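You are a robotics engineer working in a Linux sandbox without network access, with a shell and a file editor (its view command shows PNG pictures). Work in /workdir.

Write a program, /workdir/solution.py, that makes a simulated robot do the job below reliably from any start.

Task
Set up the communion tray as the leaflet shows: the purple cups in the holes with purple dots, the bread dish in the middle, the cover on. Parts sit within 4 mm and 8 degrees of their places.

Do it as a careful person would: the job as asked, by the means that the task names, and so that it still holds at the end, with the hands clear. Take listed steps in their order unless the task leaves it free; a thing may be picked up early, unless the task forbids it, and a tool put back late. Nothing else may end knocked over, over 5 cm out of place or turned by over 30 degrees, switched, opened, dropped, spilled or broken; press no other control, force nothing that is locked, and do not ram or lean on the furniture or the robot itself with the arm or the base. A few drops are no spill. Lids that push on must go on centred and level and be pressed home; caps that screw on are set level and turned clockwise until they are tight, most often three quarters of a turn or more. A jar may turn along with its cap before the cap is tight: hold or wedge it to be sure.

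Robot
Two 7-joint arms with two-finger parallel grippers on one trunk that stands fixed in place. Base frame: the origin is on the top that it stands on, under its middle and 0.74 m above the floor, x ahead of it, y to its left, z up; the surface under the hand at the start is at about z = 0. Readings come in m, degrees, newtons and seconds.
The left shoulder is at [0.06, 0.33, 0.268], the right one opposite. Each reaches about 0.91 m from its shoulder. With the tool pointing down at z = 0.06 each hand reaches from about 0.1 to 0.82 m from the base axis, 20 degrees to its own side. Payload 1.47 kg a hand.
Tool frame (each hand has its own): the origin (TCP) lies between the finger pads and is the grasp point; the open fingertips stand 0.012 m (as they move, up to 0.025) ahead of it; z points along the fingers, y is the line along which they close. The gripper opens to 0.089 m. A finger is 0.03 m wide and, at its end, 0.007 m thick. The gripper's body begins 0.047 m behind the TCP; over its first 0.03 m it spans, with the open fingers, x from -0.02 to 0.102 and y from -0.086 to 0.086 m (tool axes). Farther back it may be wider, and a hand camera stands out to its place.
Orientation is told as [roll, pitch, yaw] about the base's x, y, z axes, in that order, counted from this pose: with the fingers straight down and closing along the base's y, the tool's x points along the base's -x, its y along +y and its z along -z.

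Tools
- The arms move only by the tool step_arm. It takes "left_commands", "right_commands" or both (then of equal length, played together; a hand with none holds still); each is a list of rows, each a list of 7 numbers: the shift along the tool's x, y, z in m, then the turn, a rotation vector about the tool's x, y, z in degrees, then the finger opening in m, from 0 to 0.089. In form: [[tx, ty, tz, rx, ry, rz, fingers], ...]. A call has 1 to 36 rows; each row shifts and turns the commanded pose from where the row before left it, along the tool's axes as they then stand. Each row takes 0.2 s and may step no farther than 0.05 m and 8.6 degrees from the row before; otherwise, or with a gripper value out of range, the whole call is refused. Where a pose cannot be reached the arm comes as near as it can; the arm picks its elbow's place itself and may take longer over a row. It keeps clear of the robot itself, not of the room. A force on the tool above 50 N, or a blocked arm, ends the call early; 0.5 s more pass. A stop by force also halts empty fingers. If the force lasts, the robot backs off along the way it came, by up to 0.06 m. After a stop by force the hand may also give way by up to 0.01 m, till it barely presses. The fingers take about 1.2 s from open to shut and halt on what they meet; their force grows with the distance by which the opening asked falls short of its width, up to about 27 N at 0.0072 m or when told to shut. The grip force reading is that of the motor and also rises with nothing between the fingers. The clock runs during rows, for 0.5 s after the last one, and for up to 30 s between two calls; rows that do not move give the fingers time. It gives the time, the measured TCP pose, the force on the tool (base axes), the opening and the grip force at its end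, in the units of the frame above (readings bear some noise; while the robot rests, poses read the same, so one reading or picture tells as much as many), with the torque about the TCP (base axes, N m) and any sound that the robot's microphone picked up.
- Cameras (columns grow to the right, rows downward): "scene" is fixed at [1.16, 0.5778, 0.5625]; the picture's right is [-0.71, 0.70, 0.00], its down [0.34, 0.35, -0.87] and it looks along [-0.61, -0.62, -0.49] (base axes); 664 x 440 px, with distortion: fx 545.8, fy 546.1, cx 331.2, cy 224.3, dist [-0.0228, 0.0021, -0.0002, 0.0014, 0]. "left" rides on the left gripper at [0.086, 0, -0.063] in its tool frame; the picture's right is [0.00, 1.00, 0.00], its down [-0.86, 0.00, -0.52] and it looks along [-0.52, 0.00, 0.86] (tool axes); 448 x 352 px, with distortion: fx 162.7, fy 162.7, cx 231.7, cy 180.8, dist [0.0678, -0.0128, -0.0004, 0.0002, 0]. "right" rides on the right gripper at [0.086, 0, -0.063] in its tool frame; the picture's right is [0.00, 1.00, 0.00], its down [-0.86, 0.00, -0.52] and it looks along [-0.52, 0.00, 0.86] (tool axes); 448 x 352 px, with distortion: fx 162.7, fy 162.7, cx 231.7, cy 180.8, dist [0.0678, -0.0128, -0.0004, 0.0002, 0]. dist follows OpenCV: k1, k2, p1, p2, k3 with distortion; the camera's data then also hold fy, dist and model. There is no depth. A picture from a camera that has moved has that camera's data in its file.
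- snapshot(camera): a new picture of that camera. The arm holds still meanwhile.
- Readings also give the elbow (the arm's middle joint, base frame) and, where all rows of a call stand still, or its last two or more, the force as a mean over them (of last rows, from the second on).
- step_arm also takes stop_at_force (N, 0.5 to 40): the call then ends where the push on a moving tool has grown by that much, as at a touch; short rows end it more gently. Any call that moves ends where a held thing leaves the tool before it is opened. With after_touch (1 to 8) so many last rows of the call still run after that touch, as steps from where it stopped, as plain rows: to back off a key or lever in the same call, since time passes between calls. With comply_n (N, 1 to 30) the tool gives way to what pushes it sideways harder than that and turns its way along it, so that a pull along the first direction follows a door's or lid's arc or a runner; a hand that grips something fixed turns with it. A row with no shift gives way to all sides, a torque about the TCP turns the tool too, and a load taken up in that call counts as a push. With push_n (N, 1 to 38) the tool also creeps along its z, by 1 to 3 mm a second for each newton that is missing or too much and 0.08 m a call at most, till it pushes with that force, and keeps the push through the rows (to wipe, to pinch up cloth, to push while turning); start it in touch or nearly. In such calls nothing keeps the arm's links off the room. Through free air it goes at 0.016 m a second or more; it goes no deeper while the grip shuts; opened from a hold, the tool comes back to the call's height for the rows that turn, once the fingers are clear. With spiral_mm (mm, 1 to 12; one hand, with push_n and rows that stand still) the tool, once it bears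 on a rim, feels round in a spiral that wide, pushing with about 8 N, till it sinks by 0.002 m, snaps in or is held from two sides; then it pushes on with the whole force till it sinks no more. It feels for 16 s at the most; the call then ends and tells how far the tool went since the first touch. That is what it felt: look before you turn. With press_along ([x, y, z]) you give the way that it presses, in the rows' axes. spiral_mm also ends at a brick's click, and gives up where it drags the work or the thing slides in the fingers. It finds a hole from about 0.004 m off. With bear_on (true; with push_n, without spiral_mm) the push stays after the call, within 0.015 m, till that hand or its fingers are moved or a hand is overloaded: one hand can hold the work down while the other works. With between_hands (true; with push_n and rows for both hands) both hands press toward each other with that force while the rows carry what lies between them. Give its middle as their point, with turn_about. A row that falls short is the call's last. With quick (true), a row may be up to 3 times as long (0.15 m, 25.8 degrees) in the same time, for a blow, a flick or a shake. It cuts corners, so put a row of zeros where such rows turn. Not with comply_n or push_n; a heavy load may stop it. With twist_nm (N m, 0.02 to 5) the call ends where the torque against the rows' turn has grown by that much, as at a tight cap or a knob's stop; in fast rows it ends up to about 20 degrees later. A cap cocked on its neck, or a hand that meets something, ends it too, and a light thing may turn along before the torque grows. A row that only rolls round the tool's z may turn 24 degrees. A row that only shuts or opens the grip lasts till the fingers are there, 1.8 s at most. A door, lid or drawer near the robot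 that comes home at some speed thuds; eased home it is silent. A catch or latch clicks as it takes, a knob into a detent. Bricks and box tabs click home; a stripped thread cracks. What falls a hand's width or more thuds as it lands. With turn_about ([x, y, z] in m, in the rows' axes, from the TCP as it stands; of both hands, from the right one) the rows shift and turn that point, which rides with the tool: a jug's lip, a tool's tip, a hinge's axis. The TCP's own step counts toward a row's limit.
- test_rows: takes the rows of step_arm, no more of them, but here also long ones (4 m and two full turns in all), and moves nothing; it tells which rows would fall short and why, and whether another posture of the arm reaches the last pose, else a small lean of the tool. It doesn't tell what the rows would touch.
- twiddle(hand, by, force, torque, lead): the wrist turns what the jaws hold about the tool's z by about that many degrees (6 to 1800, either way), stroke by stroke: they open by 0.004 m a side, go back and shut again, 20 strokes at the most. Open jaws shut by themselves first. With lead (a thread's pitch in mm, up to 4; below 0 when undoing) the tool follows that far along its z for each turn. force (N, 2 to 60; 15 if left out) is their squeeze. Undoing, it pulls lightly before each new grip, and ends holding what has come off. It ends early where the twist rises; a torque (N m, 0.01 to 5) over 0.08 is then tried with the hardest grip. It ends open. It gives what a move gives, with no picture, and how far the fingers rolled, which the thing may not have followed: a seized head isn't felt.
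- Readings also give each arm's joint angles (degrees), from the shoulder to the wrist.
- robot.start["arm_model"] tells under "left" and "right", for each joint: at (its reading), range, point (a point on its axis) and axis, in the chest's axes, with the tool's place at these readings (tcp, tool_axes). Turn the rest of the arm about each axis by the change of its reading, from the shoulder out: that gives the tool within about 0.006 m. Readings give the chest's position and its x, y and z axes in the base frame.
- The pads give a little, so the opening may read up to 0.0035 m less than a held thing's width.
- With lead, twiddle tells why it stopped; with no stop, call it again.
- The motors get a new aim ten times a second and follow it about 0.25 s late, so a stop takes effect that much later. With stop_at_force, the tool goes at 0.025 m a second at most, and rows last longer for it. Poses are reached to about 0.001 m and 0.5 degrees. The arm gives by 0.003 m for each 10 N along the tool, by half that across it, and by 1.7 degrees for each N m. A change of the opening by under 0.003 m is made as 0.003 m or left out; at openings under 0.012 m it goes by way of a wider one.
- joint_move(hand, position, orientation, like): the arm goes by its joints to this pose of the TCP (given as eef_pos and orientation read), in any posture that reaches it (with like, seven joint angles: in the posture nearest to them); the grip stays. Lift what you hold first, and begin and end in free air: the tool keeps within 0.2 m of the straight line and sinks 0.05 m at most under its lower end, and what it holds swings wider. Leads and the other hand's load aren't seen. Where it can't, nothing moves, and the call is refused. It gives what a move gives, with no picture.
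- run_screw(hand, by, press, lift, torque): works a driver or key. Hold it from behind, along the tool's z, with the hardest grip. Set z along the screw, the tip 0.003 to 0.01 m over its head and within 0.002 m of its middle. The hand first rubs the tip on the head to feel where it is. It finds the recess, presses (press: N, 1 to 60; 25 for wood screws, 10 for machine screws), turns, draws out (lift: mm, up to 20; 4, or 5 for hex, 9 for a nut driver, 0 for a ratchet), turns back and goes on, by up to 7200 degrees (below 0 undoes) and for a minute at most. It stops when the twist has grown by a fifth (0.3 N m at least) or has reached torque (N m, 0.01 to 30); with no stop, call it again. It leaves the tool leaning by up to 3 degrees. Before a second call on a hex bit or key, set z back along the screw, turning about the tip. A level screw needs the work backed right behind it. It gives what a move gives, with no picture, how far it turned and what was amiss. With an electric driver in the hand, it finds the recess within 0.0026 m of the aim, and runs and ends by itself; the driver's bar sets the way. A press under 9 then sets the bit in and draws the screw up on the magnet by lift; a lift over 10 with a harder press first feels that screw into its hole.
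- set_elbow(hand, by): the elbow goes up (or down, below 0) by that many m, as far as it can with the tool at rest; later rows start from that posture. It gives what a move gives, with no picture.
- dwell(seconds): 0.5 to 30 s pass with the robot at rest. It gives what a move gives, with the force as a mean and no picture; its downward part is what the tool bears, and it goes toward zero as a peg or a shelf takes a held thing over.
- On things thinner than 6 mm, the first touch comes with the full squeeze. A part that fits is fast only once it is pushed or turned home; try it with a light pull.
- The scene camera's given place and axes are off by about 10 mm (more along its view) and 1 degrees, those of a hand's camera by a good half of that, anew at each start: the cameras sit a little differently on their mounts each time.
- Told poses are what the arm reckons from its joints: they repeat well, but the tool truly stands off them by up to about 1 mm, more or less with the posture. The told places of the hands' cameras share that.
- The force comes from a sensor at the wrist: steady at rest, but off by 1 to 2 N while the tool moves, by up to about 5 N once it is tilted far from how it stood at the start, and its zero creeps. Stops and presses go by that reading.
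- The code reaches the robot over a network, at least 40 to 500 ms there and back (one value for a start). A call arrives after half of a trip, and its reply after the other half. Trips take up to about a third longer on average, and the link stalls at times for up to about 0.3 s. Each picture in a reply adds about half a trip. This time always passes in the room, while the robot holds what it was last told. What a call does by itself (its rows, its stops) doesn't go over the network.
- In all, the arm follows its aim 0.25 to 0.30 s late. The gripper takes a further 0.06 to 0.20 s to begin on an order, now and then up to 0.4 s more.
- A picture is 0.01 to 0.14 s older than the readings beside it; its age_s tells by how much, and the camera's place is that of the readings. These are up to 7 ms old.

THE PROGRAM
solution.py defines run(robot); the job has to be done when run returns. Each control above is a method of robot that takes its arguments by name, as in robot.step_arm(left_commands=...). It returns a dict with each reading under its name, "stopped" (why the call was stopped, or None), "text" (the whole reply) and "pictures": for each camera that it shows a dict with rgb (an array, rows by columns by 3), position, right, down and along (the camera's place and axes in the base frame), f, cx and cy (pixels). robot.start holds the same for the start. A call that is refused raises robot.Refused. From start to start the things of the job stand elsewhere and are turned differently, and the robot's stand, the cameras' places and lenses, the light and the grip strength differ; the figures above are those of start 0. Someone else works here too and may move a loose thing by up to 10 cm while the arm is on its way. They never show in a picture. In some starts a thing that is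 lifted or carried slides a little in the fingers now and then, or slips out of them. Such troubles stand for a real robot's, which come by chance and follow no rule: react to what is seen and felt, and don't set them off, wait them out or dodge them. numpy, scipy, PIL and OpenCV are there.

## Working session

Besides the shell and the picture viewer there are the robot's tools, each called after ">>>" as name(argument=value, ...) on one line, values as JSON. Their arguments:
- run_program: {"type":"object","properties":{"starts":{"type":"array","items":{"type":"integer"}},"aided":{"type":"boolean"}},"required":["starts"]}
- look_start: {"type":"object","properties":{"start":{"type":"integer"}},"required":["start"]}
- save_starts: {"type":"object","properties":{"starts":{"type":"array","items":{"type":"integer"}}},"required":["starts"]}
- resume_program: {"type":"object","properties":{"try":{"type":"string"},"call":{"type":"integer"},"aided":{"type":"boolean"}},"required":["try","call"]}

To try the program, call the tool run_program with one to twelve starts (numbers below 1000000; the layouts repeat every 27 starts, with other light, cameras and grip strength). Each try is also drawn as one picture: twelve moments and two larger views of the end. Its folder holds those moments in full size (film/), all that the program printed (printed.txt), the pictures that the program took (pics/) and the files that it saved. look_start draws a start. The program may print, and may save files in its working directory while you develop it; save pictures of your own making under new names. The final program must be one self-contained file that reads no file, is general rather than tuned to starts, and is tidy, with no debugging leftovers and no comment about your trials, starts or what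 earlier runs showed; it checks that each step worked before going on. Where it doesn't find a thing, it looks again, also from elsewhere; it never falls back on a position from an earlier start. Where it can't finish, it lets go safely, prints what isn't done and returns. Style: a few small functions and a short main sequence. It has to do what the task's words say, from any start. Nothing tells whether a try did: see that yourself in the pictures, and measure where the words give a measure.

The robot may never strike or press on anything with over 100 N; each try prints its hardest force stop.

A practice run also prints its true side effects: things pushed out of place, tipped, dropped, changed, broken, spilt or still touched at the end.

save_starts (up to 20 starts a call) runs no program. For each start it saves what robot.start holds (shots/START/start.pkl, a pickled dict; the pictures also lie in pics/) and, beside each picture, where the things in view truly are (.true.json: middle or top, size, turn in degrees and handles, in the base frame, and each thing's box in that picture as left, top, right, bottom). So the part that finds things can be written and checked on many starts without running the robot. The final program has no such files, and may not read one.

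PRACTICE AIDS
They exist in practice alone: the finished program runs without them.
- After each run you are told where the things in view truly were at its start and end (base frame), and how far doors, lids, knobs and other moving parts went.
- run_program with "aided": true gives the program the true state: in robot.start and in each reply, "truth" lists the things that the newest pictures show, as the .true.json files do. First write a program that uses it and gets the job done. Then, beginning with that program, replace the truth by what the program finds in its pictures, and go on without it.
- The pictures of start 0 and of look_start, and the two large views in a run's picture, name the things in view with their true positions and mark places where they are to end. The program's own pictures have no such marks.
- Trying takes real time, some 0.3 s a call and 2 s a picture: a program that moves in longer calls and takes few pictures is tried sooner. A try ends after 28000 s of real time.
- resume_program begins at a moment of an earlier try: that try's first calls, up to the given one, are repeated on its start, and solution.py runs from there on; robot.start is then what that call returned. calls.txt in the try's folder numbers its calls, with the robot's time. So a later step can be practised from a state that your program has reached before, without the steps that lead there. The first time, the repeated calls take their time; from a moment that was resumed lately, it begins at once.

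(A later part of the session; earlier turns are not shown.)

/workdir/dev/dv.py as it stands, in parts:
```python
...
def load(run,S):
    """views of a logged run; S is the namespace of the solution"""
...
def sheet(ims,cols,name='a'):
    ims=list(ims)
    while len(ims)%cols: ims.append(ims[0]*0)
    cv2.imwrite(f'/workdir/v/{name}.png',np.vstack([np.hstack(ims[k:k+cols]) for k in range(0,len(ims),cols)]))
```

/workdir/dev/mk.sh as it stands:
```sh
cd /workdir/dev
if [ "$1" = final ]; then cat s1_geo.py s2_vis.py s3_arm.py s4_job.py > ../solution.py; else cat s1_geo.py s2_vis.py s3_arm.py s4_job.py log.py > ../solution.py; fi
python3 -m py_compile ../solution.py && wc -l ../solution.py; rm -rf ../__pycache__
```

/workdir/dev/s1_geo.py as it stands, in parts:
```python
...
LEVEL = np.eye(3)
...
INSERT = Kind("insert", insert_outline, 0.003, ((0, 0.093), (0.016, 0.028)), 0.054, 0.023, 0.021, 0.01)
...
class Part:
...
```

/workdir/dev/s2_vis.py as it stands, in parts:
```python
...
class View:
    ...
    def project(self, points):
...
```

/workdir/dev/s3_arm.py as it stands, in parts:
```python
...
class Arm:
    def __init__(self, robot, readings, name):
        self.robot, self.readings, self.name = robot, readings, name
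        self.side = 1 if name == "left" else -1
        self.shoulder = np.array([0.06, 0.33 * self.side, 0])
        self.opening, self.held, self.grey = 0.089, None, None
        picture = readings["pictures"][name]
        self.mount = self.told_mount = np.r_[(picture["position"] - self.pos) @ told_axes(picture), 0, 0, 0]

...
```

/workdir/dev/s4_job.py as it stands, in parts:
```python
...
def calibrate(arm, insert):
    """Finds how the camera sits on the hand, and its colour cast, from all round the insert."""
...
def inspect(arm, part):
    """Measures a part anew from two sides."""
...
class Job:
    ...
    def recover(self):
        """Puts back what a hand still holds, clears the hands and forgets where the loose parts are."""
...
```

```bash
cd /workdir; cat dev/s4_job.py
```

```text
# ---------------------------------------------------------------- finding things

SLACK = {TRAY: leeway(0.004, 0.001, 0), INSERT: leeway(0.01, 0.01, 2, 5), CUP: leeway(0.004, 0.004, 6),
         DISH: leeway(0.004, 0.004, 10), COVER: leeway(0.004, 0.002, 2, 10)}
COLOURS = {CUP: ("purple", "white"), DISH: ("gold",), COVER: ("gold",)}


def find(arm, guesses, near):
    """Looks around, from near a point outward, until one picture shows a large part."""
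    kind = guesses[0].kind
    for point in arm.lookouts(near):
        chart = Map([arm.look(point, 0.2, offset=(0.02, 0))])
        for score, part in chart.ranked(chart.spot(guesses, 3), SLACK[kind]):
            if score > 0.55 and colour_of(chart.views, part.moved(0.06 * UP * (kind is TRAY))) != "gold":
                return part
    raise Mishap(f"the {kind.name} is not to be seen")


def calibrate(arm, insert):
    """Finds how the camera sits on the hand, and its colour cast, from all round the insert."""
    views = []
    for yaw, tilt in ((180, 0), (200, 10), (240, 0), (190, 20), (150, -15), (100, 20), (55, 0), (120, 0)):
        views.append(arm.look(insert.pos, 0.145, yaw, tilt, (0.03, 0)))
        insert = fit(views, insert, leeway(0.02, 0.02, 2, 5), (9, 7, 5, 4, 3, 2, 2), mount_slack=[0.01] * 3 + [1] * 3)
        if support(views[-1:], insert) < 0.5:
            arm.mount = arm.told_mount
            raise Mishap("the insert is not where it was")
    steel = insert.point(0.7 * HOLES[WHITE_HOLES])
    arm.grey = np.median(np.vstack([sample(view.hue, view.project(steel)) for view in views]), 0)
    return insert


def sight_insert(arm, near):
    guesses = [resting(INSERT, ground, yaw) for ground in np.arange(-0.012, 0.04, 0.01) for yaw in range(0, 90, 6)]
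    insert = find(arm, guesses, near)
    return calibrate(arm, insert) if arm.grey is None else inspect(arm, insert)


def inspect(arm, part):
    """Measures a part anew from two sides."""
    ahead = 0.06 if part.kind in (CUP, DISH) else 0.035
    chart = Map([arm.look(part.middle, CLEAR + 0.01, offset=(ahead, side)) for side in (-0.04, 0.04)])
    nearby = [guess for guess in chart.spot([part.moved(-part.pos * FLAT)], 12) if apart(guess.pos, part.pos) < 0.025]
    score, found = chart.ranked([part] + nearby, SLACK[part.kind])[0]
    if score < 0.42 or part.colour not in (None, colour_of(chart.views, found)):
        raise Mishap(f"the {part.kind.name} is not where it was")
    return found


def loose_parts(chart):
    """What may be a cup, the dish or the cover in the pictures, each with its support."""
    searches = [([resting(CUP, MAT / 2)], 16), ([lying_cup(MAT / 3, yaw) for yaw in range(0, 360, 15)], 40),
                ([resting(DISH, MAT / 2)], 4), ([resting(COVER, MAT)], 3)]
    for guesses, count in searches:
        kind = guesses[0].kind
        turns = range(0, 180, 20) if kind is COVER else [0]
        parts = [part.moved(0, turn * UP) for part in chart.spot(guesses, count) for turn in turns]
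        for score, part in chart.ranked(parts, SLACK[kind]):
            part.colour = colour_of(facing(chart.views, part, 2), part)
            if score > 0.36 and part.colour in COLOURS[kind]:
                yield score, part


def overlap(one, other):
    large = max(one, other, key=lambda part: part.kind.discs[-1][1])
    return apart(one.middle, other.middle) < large.kind.discs[-1][1] + 0.008 * (large.kind is not COVER)


# ---------------------------------------------------------------- the job

class Job:
    def __init__(self, robot):
        readings = dict(robot.start)
        self.left, self.right = self.arms = [Arm(robot, readings, name) for name in ("left", "right")]
        self.tray = self.insert = self.origin = None
        self.loose, self.filled, self.charts, self.surveys = None, {}, {}, 0

    def use(self, arm):
        """Gets the other arm out of the way."""
        (self.left if arm is self.right else self.right).park()
        return arm

    def nearer(self, point):
        return self.left if point[1] > 0 else self.right

    def hole(self, index):
        return Part(CUP, at_height(self.insert.point(HOLES[index]), CUP.seat), LEVEL)

    def check_holes(self, views, holes):
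        for index in holes:
            seat = self.hole(index)
            cup = fit(views, seat, leeway(0.002, 0.003, 3), (3, 2, 1.5))
            colour = "purple" if index in PURPLE_HOLES else "white"
            self.filled.pop(index, None)
            if support(views, cup) > 0.4 and length(cup.pos - seat.pos) < 0.004 and colour_of(views, cup) == colour:
                self.filled[index] = seat

    def check_tray(self, arm):
        """Measures the tray and the insert in it and sees which holes hold their cups."""
        self.tray = find(arm, [resting(TRAY, 0)], self.tray.pos)
        views = [arm.look(self.tray.pos, CLEAR + 0.01, offset=offset) for offset in ((0.02, -0.04), (0.02, 0.04), (-0.02, 0))]
        turns = [self.insert.moved((self.tray.pos - self.insert.pos) * FLAT, turn * UP) for turn in range(-45, 45, 5)]
        self.insert = max((fit(views, part, leeway(0.002, 0, 0, 3)) for part in turns), key=lambda part: support(views, part))
        self.tray = fit(views, self.tray, leeway(0.002, 0, 0), (2, 1.5))
        self.check_holes(views, range(12))

    def survey(self):
        """The parts that are not yet in their places. The table is searched when they are not known."""
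        if self.loose is None:
            shift, found = 0.03 * heading(137.0 * self.surveys) * (self.surveys > 0), []
            self.surveys += 1
            for arm in (self.right, self.left):
                self.use(arm)
                if arm.grey is None:
                    sight_insert(arm, self.insert.pos)
                points = [(0.46, 0.1), (0.6, 0.08), (0.7, 0.13), (0.72, 0.3), (0.59, 0.27), (0.46, 0.3),
                          (0.46, 0.48), (0.59, 0.46), (0.71, 0.46)]
                self.charts[arm] = Map([arm.look(np.array([x, y * arm.side, 0]) + shift, 0.18) for x, y in points])
                found += loose_parts(self.charts[arm])
            self.check_tray(self.left)
            self.loose = []
            for _, part in sorted(found, key=lambda pair: (pair[1].kind is CUP, -pair[0])):
                if not any(overlap(part, other) or part.kind is other.kind is not CUP
                           for other in [*self.loose, *self.filled.values()]):
                    self.loose.append(part)
        return self.loose

    def others(self, part):
        """What stands in the way of a hand that goes for this part."""
        known = [*(self.loose or []), *self.filled.values()]
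        if apart(part.pos, self.tray.pos) > 0.09:
            known.append(self.tray)
        return [other for other in known if other.kind is not part.kind or apart(other.middle, part.middle) > 0.015]

    def grasps(self, arm, part):
        """The tool's poses that can take the part."""
        out = (part.pos - arm.shoulder) * FLAT
        stretch = np.cross(unit(out), UP) * max(length(out) - REACH, 0) * 260
        if part.tilt > 35:
            yaws = arm.wrapped(bearing(part.axis) + np.array([180, 0]))
            tcp = part.pos + 0.0125 * UP - 0.003 * part.axis * FLAT
            return [(tcp, tool_axes(yaw, stretch)) for yaw in yaws if YAWS[0] <= arm.side * yaw <= YAWS[-1]][:1]
        yaws = arm.side * YAWS
        if part.kind in (INSERT, COVER):
            yaws = arm.wrapped(bearing(part.axes[:, 0]) + np.arange(0, 360, 90 if part.kind is INSERT else 180))
        lean = stretch + swing(part.axis) * (part.tilt > 7)
        return [(part.point(part.kind.hold * UP), tool_axes(yaw, lean))
                for yaw in yaws if YAWS[0] <= arm.side * yaw <= YAWS[-1]]

    def best_grasp(self, arm, part, yaw=180):
        """The clearance, TCP and axes of the roomiest grasp; among equals, the one nearest to this yaw."""
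        hand, others = hand_points(part.kind.width + 0.016), self.others(part)
        rated = [(clearance(tcp + hand @ axes.T, others), tcp, axes) for tcp, axes in self.grasps(arm, part)]
        return max(rated, key=lambda grasp: min(grasp[0], 0.012)
                   - 1e-5 * abs(arm.yaw_and_lean(grasp[2])[0] - arm.wrapped(yaw)))

    def pick(self, arm, part, yaw=180):
        if part in (self.loose or []):
            self.loose.remove(part)
        part = inspect(arm, part)
        _, tcp, axes = self.best_grasp(arm, part, yaw)
        arm.opening = part.kind.width + 0.016
        arm.travel(at_height(tcp, CLEAR), axes)
        arm.move(tcp - axes[:, 2] * (0.04 if part.kind is COVER else 0.03), axes)
        view = arm.snap()
        if support([view], fit([view], part, leeway(0.002, 0, 0), (3, 2))) < 0.25:
            raise Mishap(f"the {part.kind.name} is not where it was")
        if arm.feel(tcp):
            raise Mishap(f"the fingers met something on the way to the {part.kind.name}")
        self.origin = arm.pos, arm.axes
        arm.note_grip(part)
        arm.held.pos[1] = 0
        arm.grip(max(part.kind.width - 0.006, 0))
        if arm.gap > part.kind.width + 0.005:
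            raise Mishap(f"the {part.kind.name} sits askew between the fingers")

    def carry(self, arm, tcp, axes):
        """Takes the held part over a place, with its foot clear of what lies on the way."""
        hang = arm.pos[2] - arm.in_hand().pos[2] + arm.held.kind.foot
        way = np.linspace(arm.pos, tcp, 30) * FLAT
        tops = [top for other in self.loose or [] for x, y, top, radius in other.discs
                if apart(way, np.array([x, y, 0])).min() < radius + max(0.06, arm.held.kind.discs[0][1])]
        arm.travel(at_height(tcp, max([0.05, *tops]) + 0.012 + hang), axes)

    def place(self, arm, goal, yaw):
        """Lowers the held part into its place; goal(view) gives that place as a picture shows it."""
        kind = arm.held.kind
        self.carry(arm, *arm.pose_for(goal(None), yaw))
        for nudge in ((0, 0), (0.003, 0), (-0.003, 0), (0, 0.0025), (0, -0.0025)):
            tcp, axes = arm.pose_for(goal(None), yaw)
            arm.move(tcp + UP * (0.048 if kind is CUP else kind.entry + 0.018), axes)
            view = arm.snap()
            arm.note_grip(fit([view], arm.in_hand(), (0.002, 0.0005, 0.003, 0.5, 5, 1), (5, 4, 3, 2, 2, 1.5), arm.axes))
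            tcp, axes = arm.pose_for(goal(view), yaw)
            tcp += axes[:, :2] @ nudge
            arm.move(tcp + UP * (kind.entry + 0.012), axes, exact=True)
            arm.move(tcp + UP * (kind.entry + 0.005), axes)
            if arm.feel(tcp - 0.008 * UP, 3 if kind is CUP else 4) and arm.pos[2] - tcp[2] < 0.55 * kind.entry:
                return arm.let_go()
        raise Mishap(f"the {kind.name} does not go into its place")

    def on_insert(self, local, height):
        """A goal that follows the insert."""
        def goal(view):
            if view:
                insert = fit([view], self.insert, leeway(0.002, 0, 0, 1), (3, 2, 1.5))
                if support([view], insert) < 0.3:
                    raise Mishap("the tray is not where it was")
                self.insert = insert
            return at_height(self.insert.point(local), height)
        return goal

    def free_spot(self, arm, part, lean):
        """A bare place for the part, and a yaw at which the hand has room to lean outward there."""
        others, ring, rated = self.others(part), circle(0.04, 0.01, 12)[:, 0], []
        ground = [(spot, margin) for spot, margin in self.charts[arm].open_ground(self.tray)
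                  if spot[0] > 0.38 and 0.36 < apart(spot, arm.shoulder) < 0.62]
        for yaw in arm.side * np.array([55, 70, 85, 100]):
            hand = hand_points(0.06) @ (tool_axes(yaw) @ spin([0, lean, 0])).T + 0.043 * UP
            rated += [(min(margin, 0.045) + 2 * min(clearance(spot + np.vstack([hand, ring]), others), 0.02)
                       - 0.02 * apart(spot, part.pos), spot, yaw) for spot, margin in ground]
        if not rated:
            raise Mishap("there is no free place on the table")
        return max(rated, key=lambda entry: entry[0])[1:]

    def shift(self, arm, part):
        """Moves a part to a free place. A lying cup is tipped up so far that it rocks onto its foot."""
        spot, yaw = self.free_spot(arm, part, 66 * (part.tilt > 35))
        self.pick(arm, part)
        slope = np.degrees(np.arctan2(arm.held.axis[0], -arm.held.axis[2]))
        lean = min(slope - 18, 66) if 35 < slope < 94 else 0
        axes = tool_axes(yaw) @ spin([0, lean, 0]) if abs(slope) > 35 else arm.pose_for(spot, yaw)[1]
        down = replace(part, pos=axes @ arm.held.pos, axes=axes @ arm.held.axes)
        edges = down.point(np.vstack([circle(part.kind.discs[0][1], 0, 24), circle(part.kind.discs[-1][1], -part.kind.foot, 24)])[:, 0])
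        tcp = spot - down.middle * FLAT - edges[:, 2].min() * UP
        self.carry(arm, tcp, tool_axes(yaw))
        arm.move(arm.pos, axes)
        arm.move(tcp + 0.012 * UP, axes, exact=True)
        if not arm.feel(tcp - 0.01 * UP):
            raise Mishap("the table was not felt")
        down = arm.in_hand()
        arm.let_go(0.025)
        arm.move(arm.pos - 0.04 * axes[:, 2] + 0.025 * UP)
        arm.travel(at_height(arm.pos, CLEAR), tool_axes(yaw))
        if down.tilt < 35:
            down = replace(part, pos=at_height(down.point(-part.kind.foot * UP), spot[2] + part.kind.foot), axes=LEVEL)
        self.loose.append(down)

    def ready(self, parts):
        """The part that is easiest to take. If it lies or is hemmed in, that is mended and None returned."""
        rooms = {part: self.best_grasp(self.nearer(part.pos), part)[0] for part in parts}
        part = max(parts, key=lambda part: (rooms[part] > 0.001, part.tilt < 35, round(min(rooms[part], 0.01), 3),
                                            self.nearer(part.pos).pos[2] < 0.25, -apart(part.pos, self.tray.pos)))
        arm = self.use(self.nearer(part.pos))
        neighbours = [other for other in self.loose if other is not part and other.kind is not COVER
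                      and apart(other.middle, part.middle) < 0.07]
        if rooms[part] < 0.001 and neighbours:
            self.shift(arm, min(neighbours, key=lambda other: apart(other.middle, part.middle)))
        elif part.tilt > 35:
            self.shift(arm, part)
        else:
            return part

    def wanted(self, kind, colour):
        parts = [part for part in self.survey() if part.kind is kind and part.colour == colour]
        if not parts:
            raise Mishap(f"no {colour} {kind.name} is to be seen")
        return parts

    def sits(self, arm, part):
        found = inspect(arm, part)
        seated = apart(found.pos, self.tray.pos) < 0.004 and abs(found.pos[2] - part.kind.seat) < 0.004
        if not seated or found.tilt > (6 if part.kind is DISH else 2.5):
            raise Mishap(f"the {part.kind.name} does not sit right")
        return found

    def recover(self):
        """Puts back what a hand still holds, clears the hands and forgets where the loose parts are."""
        for arm in self.arms:
            if arm.held:
                tcp, axes = self.origin
                self.carry(arm, tcp, axes)
                arm.move(tcp + 0.015 * UP, axes)
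                arm.feel(tcp - 0.008 * UP)
                arm.let_go()
            arm.rise(CLEAR)
        self.loose = None

    def seat_insert(self):
        arm = self.use(self.right)
        insert = sight_insert(arm, self.insert.pos if self.insert else np.array([0.45, -0.33, 0]))
        self.insert = insert
        self.tray = inspect(arm, find(arm, [resting(TRAY, 0)], np.array([0.5, -0.03, 0])))
        self.pick(arm, insert)
        self.place(arm, lambda view: at_height(self.tray.pos, INSERT.seat), 180)
        self.insert = Part(INSERT, at_height(self.tray.pos, INSERT.seat), LEVEL)
        self.insert = self.sits(arm, self.insert)
        return True

    def fill(self, colour, holes):
        self.survey()
        free = [index for index in holes if index not in self.filled]
        if not free:
            return True
        cup = self.ready(self.wanted(CUP, colour))
        if cup:
            arm = self.nearer(cup.pos)
            index = max(free, key=lambda index: arm.side * self.hole(index).pos[1])
            yaw = arm.side * (85 + (arm.side * (bearing(self.hole(index).pos - self.insert.pos) + 90) - 85) % 180)
            self.pick(arm, cup, yaw)
            self.place(arm, self.on_insert(HOLES[index], CUP.seat), yaw)
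            self.check_holes([arm.look(self.hole(index).pos, yaw=arm.side * yaw)], [index])
            if index not in self.filled:
                raise Mishap("the cup does not sit in its hole")

    def seat_dish(self):
        dish = self.ready(self.wanted(DISH, "gold"))
        if dish:
            arm = self.nearer(dish.pos)
            self.pick(arm, dish)
            self.place(arm, self.on_insert(0 * UP, DISH.seat), 180)
            return self.sits(arm, Part(DISH, at_height(self.insert.pos, DISH.seat), LEVEL))

    def seat_cover(self):
        cover = self.wanted(COVER, "gold")[0]
        arm = self.use(self.nearer(cover.pos))
        self.check_tray(arm)
        self.pick(arm, cover)
        self.place(arm, lambda view: at_height(self.tray.pos, COVER.seat), arm.side * 90)
        return self.sits(arm, Part(COVER, at_height(self.tray.pos, COVER.seat), spin(90 * UP)))


def persist(job, step):
    """Repeats a step until it reports that it is done."""
    mishaps = 0
    for _ in range(40):
        try:
            if mishaps and job.loose is False:
                job.recover()
            if step():
                return True
        except Mishap as mishap:
            print(f"Trying again: {mishap}.")
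            job.recover()
            mishaps += 1
            if mishaps > 4:
                break
    return False


def run(robot):
    job = Job(robot)
    steps = [("the insert in the tray", job.seat_insert),
             ("the purple cups in their holes", lambda: job.fill("purple", PURPLE_HOLES)),
             ("the white cups in their holes", lambda: job.fill("white", WHITE_HOLES)),
             ("the bread dish in the middle", job.seat_dish),
             ("the cover on", job.seat_cover)]
    job.right.park()
    while steps and persist(job, steps[0][1]):
        steps.pop(0)
    for arm in job.arms:
        arm.park()
    print("Not done: " + "; ".join(name for name, _ in steps) if steps else "The tray is set up.")
```

```bash
cd /workdir; cat dev/log.py; cat dev/dv.py; cat dev/sheet.py
```

```text
import pickle as _pk, sys as _sys, traceback as _tb, time as _time
_F = open('log.txt', 'w'); _LOG = []; _S = {'truth': [], 'clock': 0}
def _w(*a): print(f"{_S['clock']:6.1f} #{len(_LOG)}", *a, file=_F, flush=True)
def _near(p):
    T = [o for o in _S['truth'] if p.kind.name.split()[-1] in o['name'].split()[-1]]
    if not T: return ''
    o = min(T, key=lambda o: length(o['centre'] - p.middle))
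    c = p.point(UP * {CUP: -.019, DISH: -.016, TRAY: -.014, INSERT: .0065, COVER: -.042}[p.kind])
    return f" d{((c - o['centre']) * 1000).round(1)} t{o['tilt']} y{o['yaw']}" if length(c - o['centre']) < .03 else ' FALSE'
def _d(x):
    if isinstance(x, Part): return f"<{x.colour or ''} {x.kind.name} {x.middle.round(4)} t{x.tilt:.0f} b{bearing(x.axis if x.tilt > 20 else x.axes[:, 0]):.0f}{_near(x)}>"
    if isinstance(x, Arm): return x.name
    if isinstance(x, np.ndarray): return str(x.round(4)) if x.size < 7 else 'M'
    if isinstance(x, (list, tuple)): return '[' + ' '.join(map(_d, x[:16])) + ']'
    if isinstance(x, float): return f'{x:.3f}'
    if isinstance(x, View): return f'v{x.call}'
    return str(x) if isinstance(x, (int, str, bool, type(None))) else ''
class _Log:
    def __init__(s, robot):
        s.r = robot; s.start = robot.start; s.Refused = robot.Refused; _LOG.append(('start', {}, robot.start)); s.known = list(robot.start.get('truth') or [])
    def __getattr__(s, name):
        def call(**k):
            out = getattr(s.r, name)(**k); _LOG.append((name, k, out)); _S['clock'] = out.get('clock', _S['clock'])
            if name == 'snapshot' and out.get('truth') is not None: _S['truth'] = out['truth']
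            if name == 'joint_move': _w('  joint_move', out[k['hand'] + '_joint angles'])
            if out.get('stopped') and 'as much as was asked' not in out['stopped']: _w('  STOP', out['stopped'][:150])
            if 'sound' in out.get('text', ''): _w('  SOUND', [l for l in out['text'].split('\n') if 'sound' in l])
            return out
        return call
def _wrap(owner, name, before=False, only=None):
    f = owner[name] if isinstance(owner, dict) else getattr(owner, name)
    def g(*a, **k):
        who = _sys._getframe(1).f_code.co_name
        if only and who not in only: return f(*a, **k)
        if before: _w(name, _d(a))
        r = f(*a, **k)
        if not before: _w(' ', who + '.' + name, _d([x for x in a if isinstance(x, (Arm, list, np.ndarray)) and name != 'ranked'][:2]), '->', _d(r[:1] if name == 'ranked' else r))
        return r
    if isinstance(owner, dict): owner[name] = g
    else: setattr(owner, name, g)
_G = globals()
for _n in ('pick', 'place', 'shift', 'recover'): _wrap(Job, _n, True)
for _n in ('best_grasp',): _wrap(Job, _n, only=('pick',))
for _n in ('free_spot',): _wrap(Job, _n)
_wrap(Map, 'ranked', only=('find', 'inspect'))
_wrap(_G, 'calibrate')
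_wrap(_G, 'fit', only=('place', 'goal', 'check_hand', 'check_tray', 'pick'))
_wrap(_G, 'support', only=('pick', 'goal', 'calibrate', 'check_hand'))
_snap, _feel, _grip, _move, _survey, _holes, _init = Arm.snap, Arm.feel, Arm.grip, Arm.move, Job.survey, Job.check_holes, Mishap.__init__
def _snap2(s):
    _LOG.append(('mount', s.name, (s.mount, s.grey))); v = _snap(s); v.call = len(_LOG) - 1; return v
def _feel2(s, pos, force=3):
    r = _feel(s, pos, force); _w('  feel', r, ((s.pos - pos) * 1000).round(1), 'z', s.pos[2]); return r
def _grip2(s, o):
    try: _grip(s, o)
    finally: _w('  grip', round(o, 4), s.gap, s.readings[s.name + '_finger_force'], s.readings[s.name + '_ft_force'])
def _move2(s, pos, axes=None, **k):
    try: _move(s, pos, axes, **k)
    finally:
        j = s.readings[s.name + '_joint angles']
        if length(s.pos - pos) > .004 or abs(j[2]) > 80 or abs(j[4]) > 100 or abs(j[6]) > 168: _w('  MOVE', s.name, pos.round(3), ((s.pos - pos) * 1000).round(1), j)
def _survey2(s):
    new = s.loose is None; r = _survey(s)
    if new:
        keep = _S['truth']; _S['truth'] = [o for c in _LOG[-140:] if c[0] == 'snapshot' for o in c[2].get('truth') or []]
        _w('survey\n' + '\n'.join('           ' + _d(p) for p in r)); _S['truth'] = keep
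    return r
def _holes2(s, views, holes):
    _holes(s, views, holes); _w('  holes', sorted(s.filled), [round(float(support(views, fit(views, s.hole(i), leeway(.002, .003, 3), (3, 2, 1.5)))), 2) for i in holes])
def _init2(s, *a):
    _init(s, *a); _w('MISHAP', *a)
Arm.snap, Arm.feel, Arm.grip, Arm.move, Job.survey, Job.check_holes, Mishap.__init__ = _snap2, _feel2, _grip2, _move2, _survey2, _holes2, _init2
_run = run
def run(robot):
    L = _Log(robot)
    try:
        _run(L)
    except Exception:
        _w(_tb.format_exc()); raise
    finally:
        _w('cpu', _time.process_time())
        _pk.dump(_LOG, open('log.pkl', 'wb'))
import pickle,glob,sys,os
import numpy as np, cv2
from scipy.spatial.transform import Rotation
np.set_printoptions(precision=4,suppress=True,linewidth=200)
class FakeArm:
    def __init__(s,st,name): s.st,s.name=st,name; s.side=1 if name=='left' else -1
    pos=property(lambda s:np.array(s.st[s.name+'_eef_pos']))
    axes=property(lambda s:Rotation.from_euler('xyz',s.st[s.name+'_orientation'],degrees=True).as_matrix()@np.diag([-1.,1,-1]))
    gap=property(lambda s:s.st[s.name+'_finger_gap'])
def load(run,S):
    """views of a logged run; S is the namespace of the solution"""
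    L=pickle.load(open(glob.glob(f'/workdir/runs/{run}/log.pkl')[0],'rb'))
    st=dict(L[0][2]); arms={h:FakeArm(st,h) for h in('left','right')}
    for h,a in arms.items():
        p=st['pictures'][h]; a.mount=np.r_[S['told_axes'](p).T@(p['position']-a.pos),0,0,0]
    V=[]
    for i,(name,k,out) in enumerate(L[1:],1):
        if name=='snapshot':
            if k['camera']!='scene':
                v=S['View'](arms[k['camera']],out['pictures'][k['camera']]); v.truth=out.get('truth'); v.call=i; V.append(v)
        elif name=='mount':
            arms[k].mount,arms[k].grey=out
        elif name not in('test_rows','note'): st.update(out)
    return V,arms,L[0][2].get('truth')
def draw(view,parts,zoom=4,half=None,gain=1):
    im=cv2.resize(np.clip(view.picture['rgb'][...,::-1]*float(gain),0,255).astype(np.uint8),None,fx=zoom,fy=zoom,interpolation=cv2.INTER_CUBIC)
    for p in parts:
        uv,n,w=view.trace(p,p.lines(view.eye))
        for q,k in zip(uv,w):
            if abs(q).max()<3000: cv2.circle(im,tuple(np.round((q+.5)*zoom-.5).astype(int)),1,(0,0,255) if k>0 else (255,128,0),-1)
    if half:
        c=(view.project(parts[0].point(np.array([0,0,-.012])))+.5)*zoom
        im=cv2.getRectSubPix(im,(2*half*zoom,2*half*zoom),tuple(map(float,np.clip(c,0,[448*zoom-1,352*zoom-1]))))
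    return im
def sheet(ims,cols,name='a'):
    ims=list(ims)
    while len(ims)%cols: ims.append(ims[0]*0)
    cv2.imwrite(f'/workdir/v/{name}.png',np.vstack([np.hstack(ims[k:k+cols]) for k in range(0,len(ims),cols)]))
import cv2,numpy as np,glob,sys
run=sys.argv[1]; a,b=int(sys.argv[2]),int(sys.argv[3]); cols=int(sys.argv[4]) if len(sys.argv)>4 else 4
fs=[f for f in sorted(glob.glob(f'/workdir/runs/{run}*/pics/*.png')) if 'scene' not in f and '/000' not in f]
print(len(fs))
s=4/cols
ims=[]
for i,f in list(enumerate(fs))[a:b]:
    im=cv2.resize(cv2.imread(f),None,fx=s,fy=s,interpolation=cv2.INTER_CUBIC)
    cv2.putText(im,f'{i} '+f.split('/')[-1],(4,16),0,0.55,(0,255,255),1); ims.append(im)
while len(ims)%cols: ims.append(ims[0]*0)
cv2.imwrite('/workdir/v/a.png',np.vstack([np.hstack(ims[k:k+cols]) for k in range(0,len(ims),cols)]))
```

```bash
cd /workdir/dev; python3 - <<'E'
import re
s=open('s3_arm.py').read()
s=s.replace("self.opening, self.held, self.grey = 0.089, None, None","self.opening, self.held, self.grey, self.calibrated = 0.089, None, np.zeros(2), False")
open('s3_arm.py','w').write(s)
s=open('s4_job.py').read()
s=s.replace("    return calibrate(arm, insert) if arm.grey is None else inspect(arm, insert)","    return inspect(arm, insert) if arm.calibrated else calibrate(arm, insert)")
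s=s.replace("                if arm.grey is None:","                if not arm.calibrated:")
s=s.replace("for view in views]), 0)\n    return insert","for view in views]), 0)\n    arm.calibrated = True\n    return insert")
s=s.replace("""            if mishaps and job.loose is False:
                job.recover()
""","")
open('s4_job.py','w').write(s)
E
sh mk.sh; ls ../runs
```

```text
1002 ../solution.py
003_start13
004_start0
005_start0
006_start1
007_start0
007_start13
007_start19
007_start4
008_start0
008_start13
009_start0
009_start13
009_start19
009_start4
```

>>> run_program(starts=[4], aided=true)

```text
start 4: the program ran to its end; ended at 527 s after 415 calls; force stops 0; side effects: none; picture: runs/010_start4/film.png
truly, at the start (base frame, m): communion tray middle [0.513, -0.028, 0.014], turned 81.0 degrees; cup insert middle [0.425, -0.294, 0.015], turned -5.0 degrees; communion cup middle [0.673, -0.432, 0.025], turned -153.0 degrees; communion cup middle [0.68, -0.233, 0.025], turned 123.0 degrees; communion cup middle [0.662, -0.309, 0.025], turned -141.0 degrees; communion cup middle [0.6, -0.366, 0.025], turned 158.0 degrees; communion cup middle [0.681, -0.367, 0.025], turned 14.0 degrees; communion cup middle [0.601, -0.265, 0.025], turned 90.0 degrees; communion cup middle [0.675, 0.235, 0.025], turned 35.0 degrees; communion cup middle [0.659, 0.154, 0.025], turned 165.0 degrees; communion cup middle [0.629, 0.337, 0.025], turned 175.0 degrees; communion cup middle [0.592, 0.145, 0.025], turned 87.0 degrees; communion cup middle [0.596, 0.212, 0.025], turned 87.0 degrees; communion cup middle [0.6, 0.278, 0.025], turned 87.0 degrees; bread dish middle [0.597, -0.445, 0.02], turned 110.0 degrees; tray cover middle [0.46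, 0.253, 0.058], turned 87.0 degrees
truly, at the end (base frame, m): communion tray middle [0.513, -0.028, 0.014], turned 81.0 degrees; cup insert middle [0.513, -0.027, 0.027], turned 0.0 degrees; communion cup middle [0.582, -0.026, 0.023], turned -154.0 degrees; communion cup middle [0.68, -0.233, 0.025], turned 123.0 degrees; communion cup middle [0.662, -0.309, 0.025], turned -141.0 degrees; communion cup middle [0.512, -0.099, 0.023], turned 157.0 degrees; communion cup middle [0.681, -0.367, 0.025], turned 14.0 degrees; communion cup middle [0.601, -0.265, 0.025], turned 90.0 degrees; communion cup middle [0.444, -0.027, 0.023], turned 25.0 degrees; communion cup middle [0.659, 0.154, 0.025], turned 165.0 degrees; communion cup middle [0.629, 0.337, 0.025], turned 175.0 degrees; communion cup middle [0.515, 0.043, 0.023], turned 83.0 degrees; communion cup middle [0.596, 0.212, 0.025], turned 87.0 degrees; communion cup middle [0.6, 0.278, 0.025], turned 87.0 degrees; bread dish middle [0.597, -0.445, 0.02], turned 110.0 degrees; tray cover middle [0.46, 0.253, 0.058], turned 87.0 degrees
Trying again: the cup does not sit in its hole.
Trying again: the cup does not sit in its hole.
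Trying again: the fingers met something on the way to the cup.
Trying again: the cup does not sit in its hole.
Trying again: the fingers met something on the way to the cup.
Not done: the purple cups in their holes; the white cups in their holes; the bread dish in the middle; the cover on
```

```bash
cd /workdir; cut -c1-190 runs/010_start4/log.txt | head -150
```

```text
  12.0 #6   find.ranked [] -> [[0.888 < insert [ 0.4226 -0.2921  0.0244] t1 b85 d[-2.3  1.8 17.4] t0 y-5.0>]]
  13.9 #9   calibrate.support [[v8]] -> 0.902
  15.6 #12   calibrate.support [[v11]] -> 0.898
  17.9 #15   calibrate.support [[v14]] -> 0.909
  20.6 #18   calibrate.support [[v17]] -> 0.907
  23.5 #21   calibrate.support [[v20]] -> 0.878
  26.6 #24   calibrate.support [[v23]] -> 0.909
  29.3 #27   calibrate.support [[v26]] -> 0.897
  32.1 #30   calibrate.support [[v29]] -> 0.887
  32.1 #30   sight_insert.calibrate [right] -> < insert [ 0.4262 -0.2941  0.0077] t0 b86 d[ 1.1 -0.1  0.7] t0 y-5.0>
  35.4 #33   find.ranked [] -> [[0.856 < tray [ 0.5146 -0.0278  0.014 ] t0 b0 d[1.6 0.2 0. ] t0 y81.0>]]
  38.8 #39   inspect.ranked [] -> [[0.848 < tray [ 0.5147 -0.0279  0.0137] t0 b0 d[ 1.7  0.1 -0.3] t0 y81.0>]]
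  38.8 #39 pick [ right < insert [ 0.4262 -0.2941  0.0077] t0 b86 d[ 1.1 -0.1  0.7] t0 y-5.0>]
  43.1 #45   inspect.ranked [] -> [[0.891 < insert [ 0.4258 -0.2942  0.007 ] t0 b86 d[ 0.7 -0.2  0. ] t0 y-5.0>]]
  43.1 #45   pick.best_grasp [right] -> [0.088 [ 0.4257 -0.2942  0.0315] M]
  45.7 #49   pick.fit [[v48]] -> < insert [ 0.426  -0.2943  0.007 ] t0 b86 d[ 1.  -0.3  0. ] t0 y-5.0>
  45.7 #49   pick.support [[v48]] -> 0.812
  48.2 #50   feel False [-0.6  0.4 -0.4] z 0.0311
  50.4 #51   grip 0.048 0.0539 25.2 [-0.6, -0.2, 0.6]
  50.4 #51 place [ right  180]
  54.6 #56   place.fit [[v55] M] -> < insert [ 0.5145 -0.0281  0.0477] t0 b90 d[ 0.6 -0.1  0.7] t0 y0.0>
  58.4 #59   feel True [0.  0.5 8.5] z 0.0444
  59.9 #60   grip 0.067 0.0663 0.1 [0.1, 0.0, 0.0]
  63.5 #67   inspect.ranked [] -> [[0.817 < insert [ 0.5147 -0.0273  0.0196] t0 b-0 d[ 1.7 -0.3  0.6] t0 y-1.0>]]
  87.2 #98   find.ranked [] -> [[0.852 < insert [ 0.5153 -0.029   0.0246] t1 b-1 d[ 2.2 -1.9  5.6] t0 y-1.0>]]
  89.2 #101   calibrate.support [[v100]] -> 0.868
  90.8 #104   calibrate.support [[v103]] -> 0.802
  93.1 #107   calibrate.support [[v106]] -> 0.843
  95.8 #110   calibrate.support [[v109]] -> 0.754
  98.7 #113   calibrate.support [[v112]] -> 0.903
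 101.8 #116   calibrate.support [[v115]] -> 0.760
 104.5 #119   calibrate.support [[v118]] -> 0.870
 107.3 #122   calibrate.support [[v121]] -> 0.837
 107.3 #122   sight_insert.calibrate [left] -> < insert [ 0.5133 -0.0267  0.0186] t0 b-1 d[ 0.3  0.3 -0.4] t0 y-1.0>
 131.9 #152   find.ranked [] -> [[0.597 < tray [ 0.5141 -0.0269  0.0118] t0 b0 d[ 0.1  1.1 -2.2] t0 y81.0>]]
 135.9 #161   check_tray.fit [[v154 v157 v160]] -> < tray [ 0.5134 -0.0272  0.0118] t0 b0 d[-0.6  0.8 -2.2] t0 y81.0>
 135.9 #161   holes [] [0.76, 0.23, 0.18, 0.29, 0.18, 0.1, 0.11, 0.12, 0.14, 0.29, 0.19, 0.23]
 135.9 #161 survey
           <gold cover [0.4591 0.2533 0.0536] t0 b87 d[-0.9  0.3  0.6] t0 y87.0>
           <gold bread dish [ 0.5981 -0.4463  0.0191] t7 b0 d[ 1.1 -1.3 -0.9] t12 y110.0>
           <purple cup [0.5922 0.1453 0.0242] t2 b-0 d[ 0.2  0.3 -0.8] t0 y87.0>
           <white cup [0.629  0.3379 0.0253] t4 b-0 d[-0.   0.9  0.3] t0 y175.0>
           <white cup [0.6588 0.1549 0.0245] t3 b-0 d[-0.2  0.9 -0.5] t0 y165.0>
           <purple cup [ 0.6735 -0.4319  0.0241] t6 b0 d[ 0.5  0.1 -0.9] t0 y-153.0>
           <purple cup [0.6739 0.2363 0.0229] t2 b-0 d[-1.1  1.3 -2.1] t0 y35.0>
           <purple cup [ 0.6006 -0.3656  0.0236] t4 b-0 d[ 0.6  0.4 -1.4] t0 y158.0>
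           <white cup [ 0.6832 -0.3676  0.0242] t3 b-0 d[ 2.2 -0.6 -0.8] t0 y14.0>
           <white cup [ 0.6026 -0.2658  0.0245] t4 b-0 d[ 1.6 -0.8 -0.5] t0 y90.0>
           <white cup [0.6001 0.2779 0.0243] t3 b-0 d[ 0.1 -0.1 -0.7] t0 y87.0>
           <white cup [0.5955 0.2123 0.0239] t3 b-0 d[-0.5  0.3 -1.1] t0 y87.0>
           <white cup [ 0.6809 -0.232   0.0245] t1 b0 d[ 0.9  1.  -0.5] t0 y123.0>
           <white cup [ 0.6622 -0.3099  0.0241] t1 b-0 d[ 0.2 -0.9 -0.9] t0 y-141.0>
           <white cup [ 0.5866 -0.0214  0.0152] t6 b-0 FALSE>
           <white cup [ 0.7524 -0.0541  0.0172] t88 b-180 FALSE>
           <white cup [0.752  0.0144 0.0166] t88 b-180 FALSE>
           <white cup [ 0.7527 -0.08    0.016 ] t87 b-180 FALSE>
           <white cup [ 0.7522 -0.0141  0.0159] t87 b-180 FALSE>
           <white cup [ 0.4485 -0.0103  0.0278] t2 b-0 FALSE>
           <white cup [0.5171 0.0465 0.0115] t77 b165 FALSE>
           <white cup [ 0.5765 -0.0711  0.0095] t86 b-30 FALSE>
           <white cup [0.4458 0.0105 0.0143] t82 b150 FALSE>
 135.9 #161 pick [ left <purple cup [0.5922 0.1453 0.0242] t2 b-0 d[ 0.2  0.3 -0.8] t0 y87.0> 179.473]
 140.6 #167   inspect.ranked [] -> [[0.903 <purple cup [0.591  0.1455 0.0232] t4 b-0 d[-1.   0.5 -1.8] t0 y87.0>]]
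 140.6 #167   pick.best_grasp [left] -> [0.015 [0.5932 0.146  0.0532] M]
 143.9 #171   pick.fit [[v170]] -> <purple cup [0.5909 0.1452 0.0232] t4 b-0 d[-1.1  0.2 -1.8] t0 y87.0>
 143.9 #171   pick.support [[v170]] -> 0.740
 146.4 #172   feel False [ 0.4  0.3 -0.5] z 0.0527
 148.6 #173   grip 0.024 0.0316 25.4 [-0.2, -0.1, -0.2]
 148.6 #173 place [ left  179.473]
 152.2 #178   place.fit [[v177] M] -> <purple cup [0.5153 0.0418 0.0714] t2 b-3 d[-0.7 -0.2 -1.6] t4 y84.0>
 152.2 #178   goal.fit [[v177]] -> < insert [ 0.5139 -0.0265  0.0196] t0 b-0 d[0.9 0.6 0.6] t0 y-1.0>
 152.2 #178   goal.support [[v177]] -> 0.757
 156.4 #181   feel True [ 0.6 -0.3  6.8] z 0.0509
 157.7 #182   grip 0.043 0.0431 0.1 [-0.2, -0.1, 0.4]
 160.9 #186   holes [3] [0.89]
 160.9 #186 pick [ left <purple cup [0.6739 0.2363 0.0229] t2 b-0 d[-1.1  1.3 -2.1] t0 y35.0> 89.539]
 164.5 #192   inspect.ranked [] -> [[0.899 <purple cup [0.6732 0.2355 0.0237] t5 b-0 d[-1.8  0.5 -1.3] t0 y35.0>]]
 164.5 #192   pick.best_grasp [left] -> [0.028 [0.6758 0.2357 0.0536] M]
 168.7 #196   pick.fit [[v195]] -> <purple cup [0.6739 0.2366 0.0237] t5 b-0 d[-1.1  1.6 -1.3] t0 y35.0>
 168.7 #196   pick.support [[v195]] -> 0.694
 171.3 #197   feel False [-0.4  0.2 -1. ] z 0.0526
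 173.6 #198   grip 0.024 0.0307 24.8 [-0.2, -0.2, 0.5]
 173.6 #198 place [ left  89.539]
 178.2 #203   place.fit [[v202] M] -> <purple cup [ 0.444  -0.0257  0.0703] t2 b-3 d[-1.   1.3 -2.7] t5 y32.0>
 178.2 #203   goal.fit [[v202]] -> < insert [ 0.5126 -0.0267  0.0196] t0 b-1 d[-1.5  0.3  0.6] t0 y-1.0>
 178.2 #203   goal.support [[v202]] -> 0.716
 182.5 #206   feel True [-0.4  0.4  6.3] z 0.0514
 183.9 #207   grip 0.043 0.0437 0.1 [0.5, 0.0, 2.1]
 186.3 #211   holes [3] [0.82]
 186.3 #211 MISHAP the cup does not sit in its hole
 186.3 #211 recover []
 238.0 #270   find.ranked [] -> [[0.585 < tray [ 0.5131 -0.0273  0.0121] t0 b0 d[ 0.1  0.7 -1.9] t0 y81.0>]]
 242.0 #279   check_tray.fit [[v272 v275 v278]] -> < tray [ 0.5125 -0.0276  0.0121] t0 b0 d[-0.5  0.4 -1.9] t0 y81.0>
 242.0 #279   holes [3, 6] [0.74, 0.24, 0.16, 0.7, 0.13, 0.11, 0.62, 0.14, 0.17, 0.29, 0.19, 0.22]
 242.0 #279 survey
           <gold cover [0.4591 0.2529 0.0549] t0 b86 d[-0.9 -0.   1.9] t0 y87.0>
           <gold bread dish [ 0.5984 -0.4458  0.0177] t7 b-0 d[ 1.4 -0.8 -2.3] t12 y110.0>
           <purple cup [ 0.6736 -0.4336  0.0221] t2 b-0 d[ 0.6 -1.6 -2.9] t0 y-153.0>
           <white cup [0.5991 0.2777 0.0245] t3 b0 d[-0.9 -0.3 -0.5] t0 y87.0>
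           <white cup [0.6288 0.3377 0.025 ] t3 b-0 d[-0.2  0.7 -0. ] t0 y175.0>
           <purple cup [ 0.6004 -0.3659  0.0244] t3 b-0 d[ 0.4  0.1 -0.6] t0 y158.0>
           <white cup [ 0.6634 -0.3093  0.0253] t4 b-0 d[ 1.4 -0.3  0.3] t0 y-141.0>
           <white cup [ 0.6819 -0.3669  0.0258] t4 b0 d[0.9 0.1 0.8] t0 y14.0>
           <white cup [0.5956 0.2118 0.0253] t2 b0 d[-0.4 -0.2  0.3] t0 y87.0>
           <white cup [ 0.6816 -0.2325  0.0257] t5 b-0 d[1.6 0.5 0.7] t0 y123.0>
           <white cup [0.658  0.1543 0.0245] t2 b-0 d[-1.   0.3 -0.5] t0 y165.0>
           <white cup [ 0.6024 -0.2654  0.0249] t2 b-0 d[ 1.4 -0.4 -0.1] t0 y90.0>
           <white cup [ 0.5842 -0.0219  0.0149] t8 b-0 FALSE>
           <white cup [ 0.5209 -0.0784  0.0232] t4 b0 FALSE>
           <white cup [ 0.5769 -0.0716  0.0116] t82 b-30 FALSE>
           <white cup [0.751  0.4631 0.0069] t89 b-180 FALSE>
           <white cup [0.751  0.4889 0.0094] t90 b180 FALSE>
           <white cup [0.4466 0.0093 0.0116] t84 b150 FALSE>
           <white cup [ 0.5226 -0.0152  0.0224] t3 b-0 FALSE>
 246.2 #280 pick [ right <purple cup [ 0.6004 -0.3659  0.0244] t3 b-0 d[ 0.4  0.1 -0.6] t0 y158.0> -180.705]
 249.1 #286   inspect.ranked [] -> [[0.829 <purple cup [ 0.6011 -0.3659  0.0236] t5 b-0 d[ 1.1  0.1 -1.4] t0 y158.0>]]
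 249.1 #286   pick.best_grasp [right] -> [0.017 [ 0.6007 -0.3683  0.0535] M]
 251.5 #290   pick.fit [[v289]] -> <purple cup [ 0.6002 -0.3665  0.0236] t5 b-0 d[ 0.2 -0.5 -1.4] t0 y158.0>
 251.5 #290   pick.support [[v289]] -> 0.688
 254.1 #291   feel False [-0.3  0.2 -0.3] z 0.0532
 256.2 #292   grip 0.024 0.0295 19.8 [0.0, -0.1, 0.6]
 256.2 #292 place [ right  -180.705]
 260.6 #297   place.fit [[v296] M] -> <purple cup [ 0.5136 -0.0979  0.0729] t1 b1 d[2.6 1.1 0.9] t5 y158.0>
 260.6 #297   goal.fit [[v296]] -> < insert [ 0.5139 -0.0279  0.0196] t0 b-1 d[ 0.9 -0.9  0.6] t0 y-1.0>
 260.6 #297   goal.support [[v296]] -> 0.736
 264.7 #300   feel True [ 0.7 -0.2  9.7] z 0.0519
 266.2 #301   grip 0.043 0.0431 0.0 [0.1, -0.2, 0.4]
 268.5 #305   holes [3, 6, 9] [0.87]
 268.5 #305 pick [ right <purple cup [ 0.6736 -0.4336  0.0221] t2 b-0 d[ 0.6 -1.6 -2.9] t0 y-153.0> -90.617]
 272.9 #311   inspect.ranked [] -> [[0.877 <purple cup [ 0.6725 -0.4331  0.0237] t5 b0 d[-0.5 -1.1 -1.3] t0 y-153.0>]]
 272.9 #311   pick.best_grasp [right] -> [0.017 [ 0.6751 -0.4329  0.0536] M]
 277.2 #315   pick.fit [[v314]] -> <purple cup [ 0.6732 -0.4338  0.0237] t5 b0 d[ 0.2 -1.8 -1.3] t0 y-153.0>
 277.2 #315   pick.support [[v314]] -> 0.647
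 279.7 #316   feel False [ 0.7 -0.2  0.5] z 0.0541
 282.0 #317   grip 0.024 0.0304 25.1 [0.0, -0.1, 0.6]
 282.0 #317 place [ right  -90.617]
 287.1 #322   place.fit [[v321] M] -> <purple cup [ 0.5843 -0.0292  0.0726] t1 b2 d[ 0.3 -0.2 -0.4] t5 y-152.0>
 287.1 #322   goal.fit [[v321]] -> < insert [ 0.5148 -0.0279  0.0196] t0 b-1 d[1.8 0.2 0.6] t0 y-1.0>
 287.1 #322   goal.support [[v321]] -> 0.673
 291.1 #325   feel True [-0.8  0.3  7.8] z 0.0523
 292.6 #326   grip 0.043 0.0428 0.0 [0.2, 0.0, 0.5]
 295.1 #330   holes [3, 6, 9] [0.82]
 295.1 #330 MISHAP the cup does not sit in its hole
 295.1 #330 recover []
 344.3 #388   find.ranked [] -> [[0.568 < tray [ 0.5136 -0.027   0.0113] t0 b0 d[ 0.6  1.  -2.7] t0 y81.0>]]
 348.6 #397   check_tray.fit [[v390 v393 v396]] -> < tray [ 0.5132 -0.0273  0.0113] t0 b0 d[ 0.2  0.7 -2.7] t0 y81.0>
 348.6 #397   holes [3, 6, 9] [0.85, 0.22, 0.18, 0.7, 0.14, 0.12, 0.67, 0.15, 0.11, 0.58, 0.17, 0.2]
 348.6 #397 survey
           <gold cover [0.4586 0.2533 0.0525] t0 b87 d[-1.4  0.3 -0.5] t0 y87.0>
           <gold bread dish [ 0.5979 -0.4463  0.0194] t6 b0 d[ 0.9 -1.3 -0.6] t12 y110.0>
```

```bash
cd /workdir; cat > dev/u1.py <<'E'
import sys; sys.path.insert(0,'/workdir/dev')
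exec(open('/workdir/dev/s1_geo.py').read()+open('/workdir/dev/s2_vis.py').read()+open('/workdir/dev/s3_arm.py').read()+open('/workdir/dev/s4_job.py').read())
from dv import *
V,arms,T=load('010_start4',globals())
D={v.call:v for v in V}
ims=[]
for c in (154,160,185,210,304,329,390,396):
    v=D[c]
    p=Part(INSERT,np.array([.5135,-.027,.021]),LEVEL)
    im=cv2.resize(v.picture['rgb'][...,::-1],None,fx=2,fy=2,interpolation=cv2.INTER_CUBIC)
    c0=v.project(p.pos)*2
    ims.append(cv2.getRectSubPix(im,(480,440),tuple(map(float,c0))))
sheet(ims,4)
E
python3 dev/u1.py
```

```text
(no output)
```

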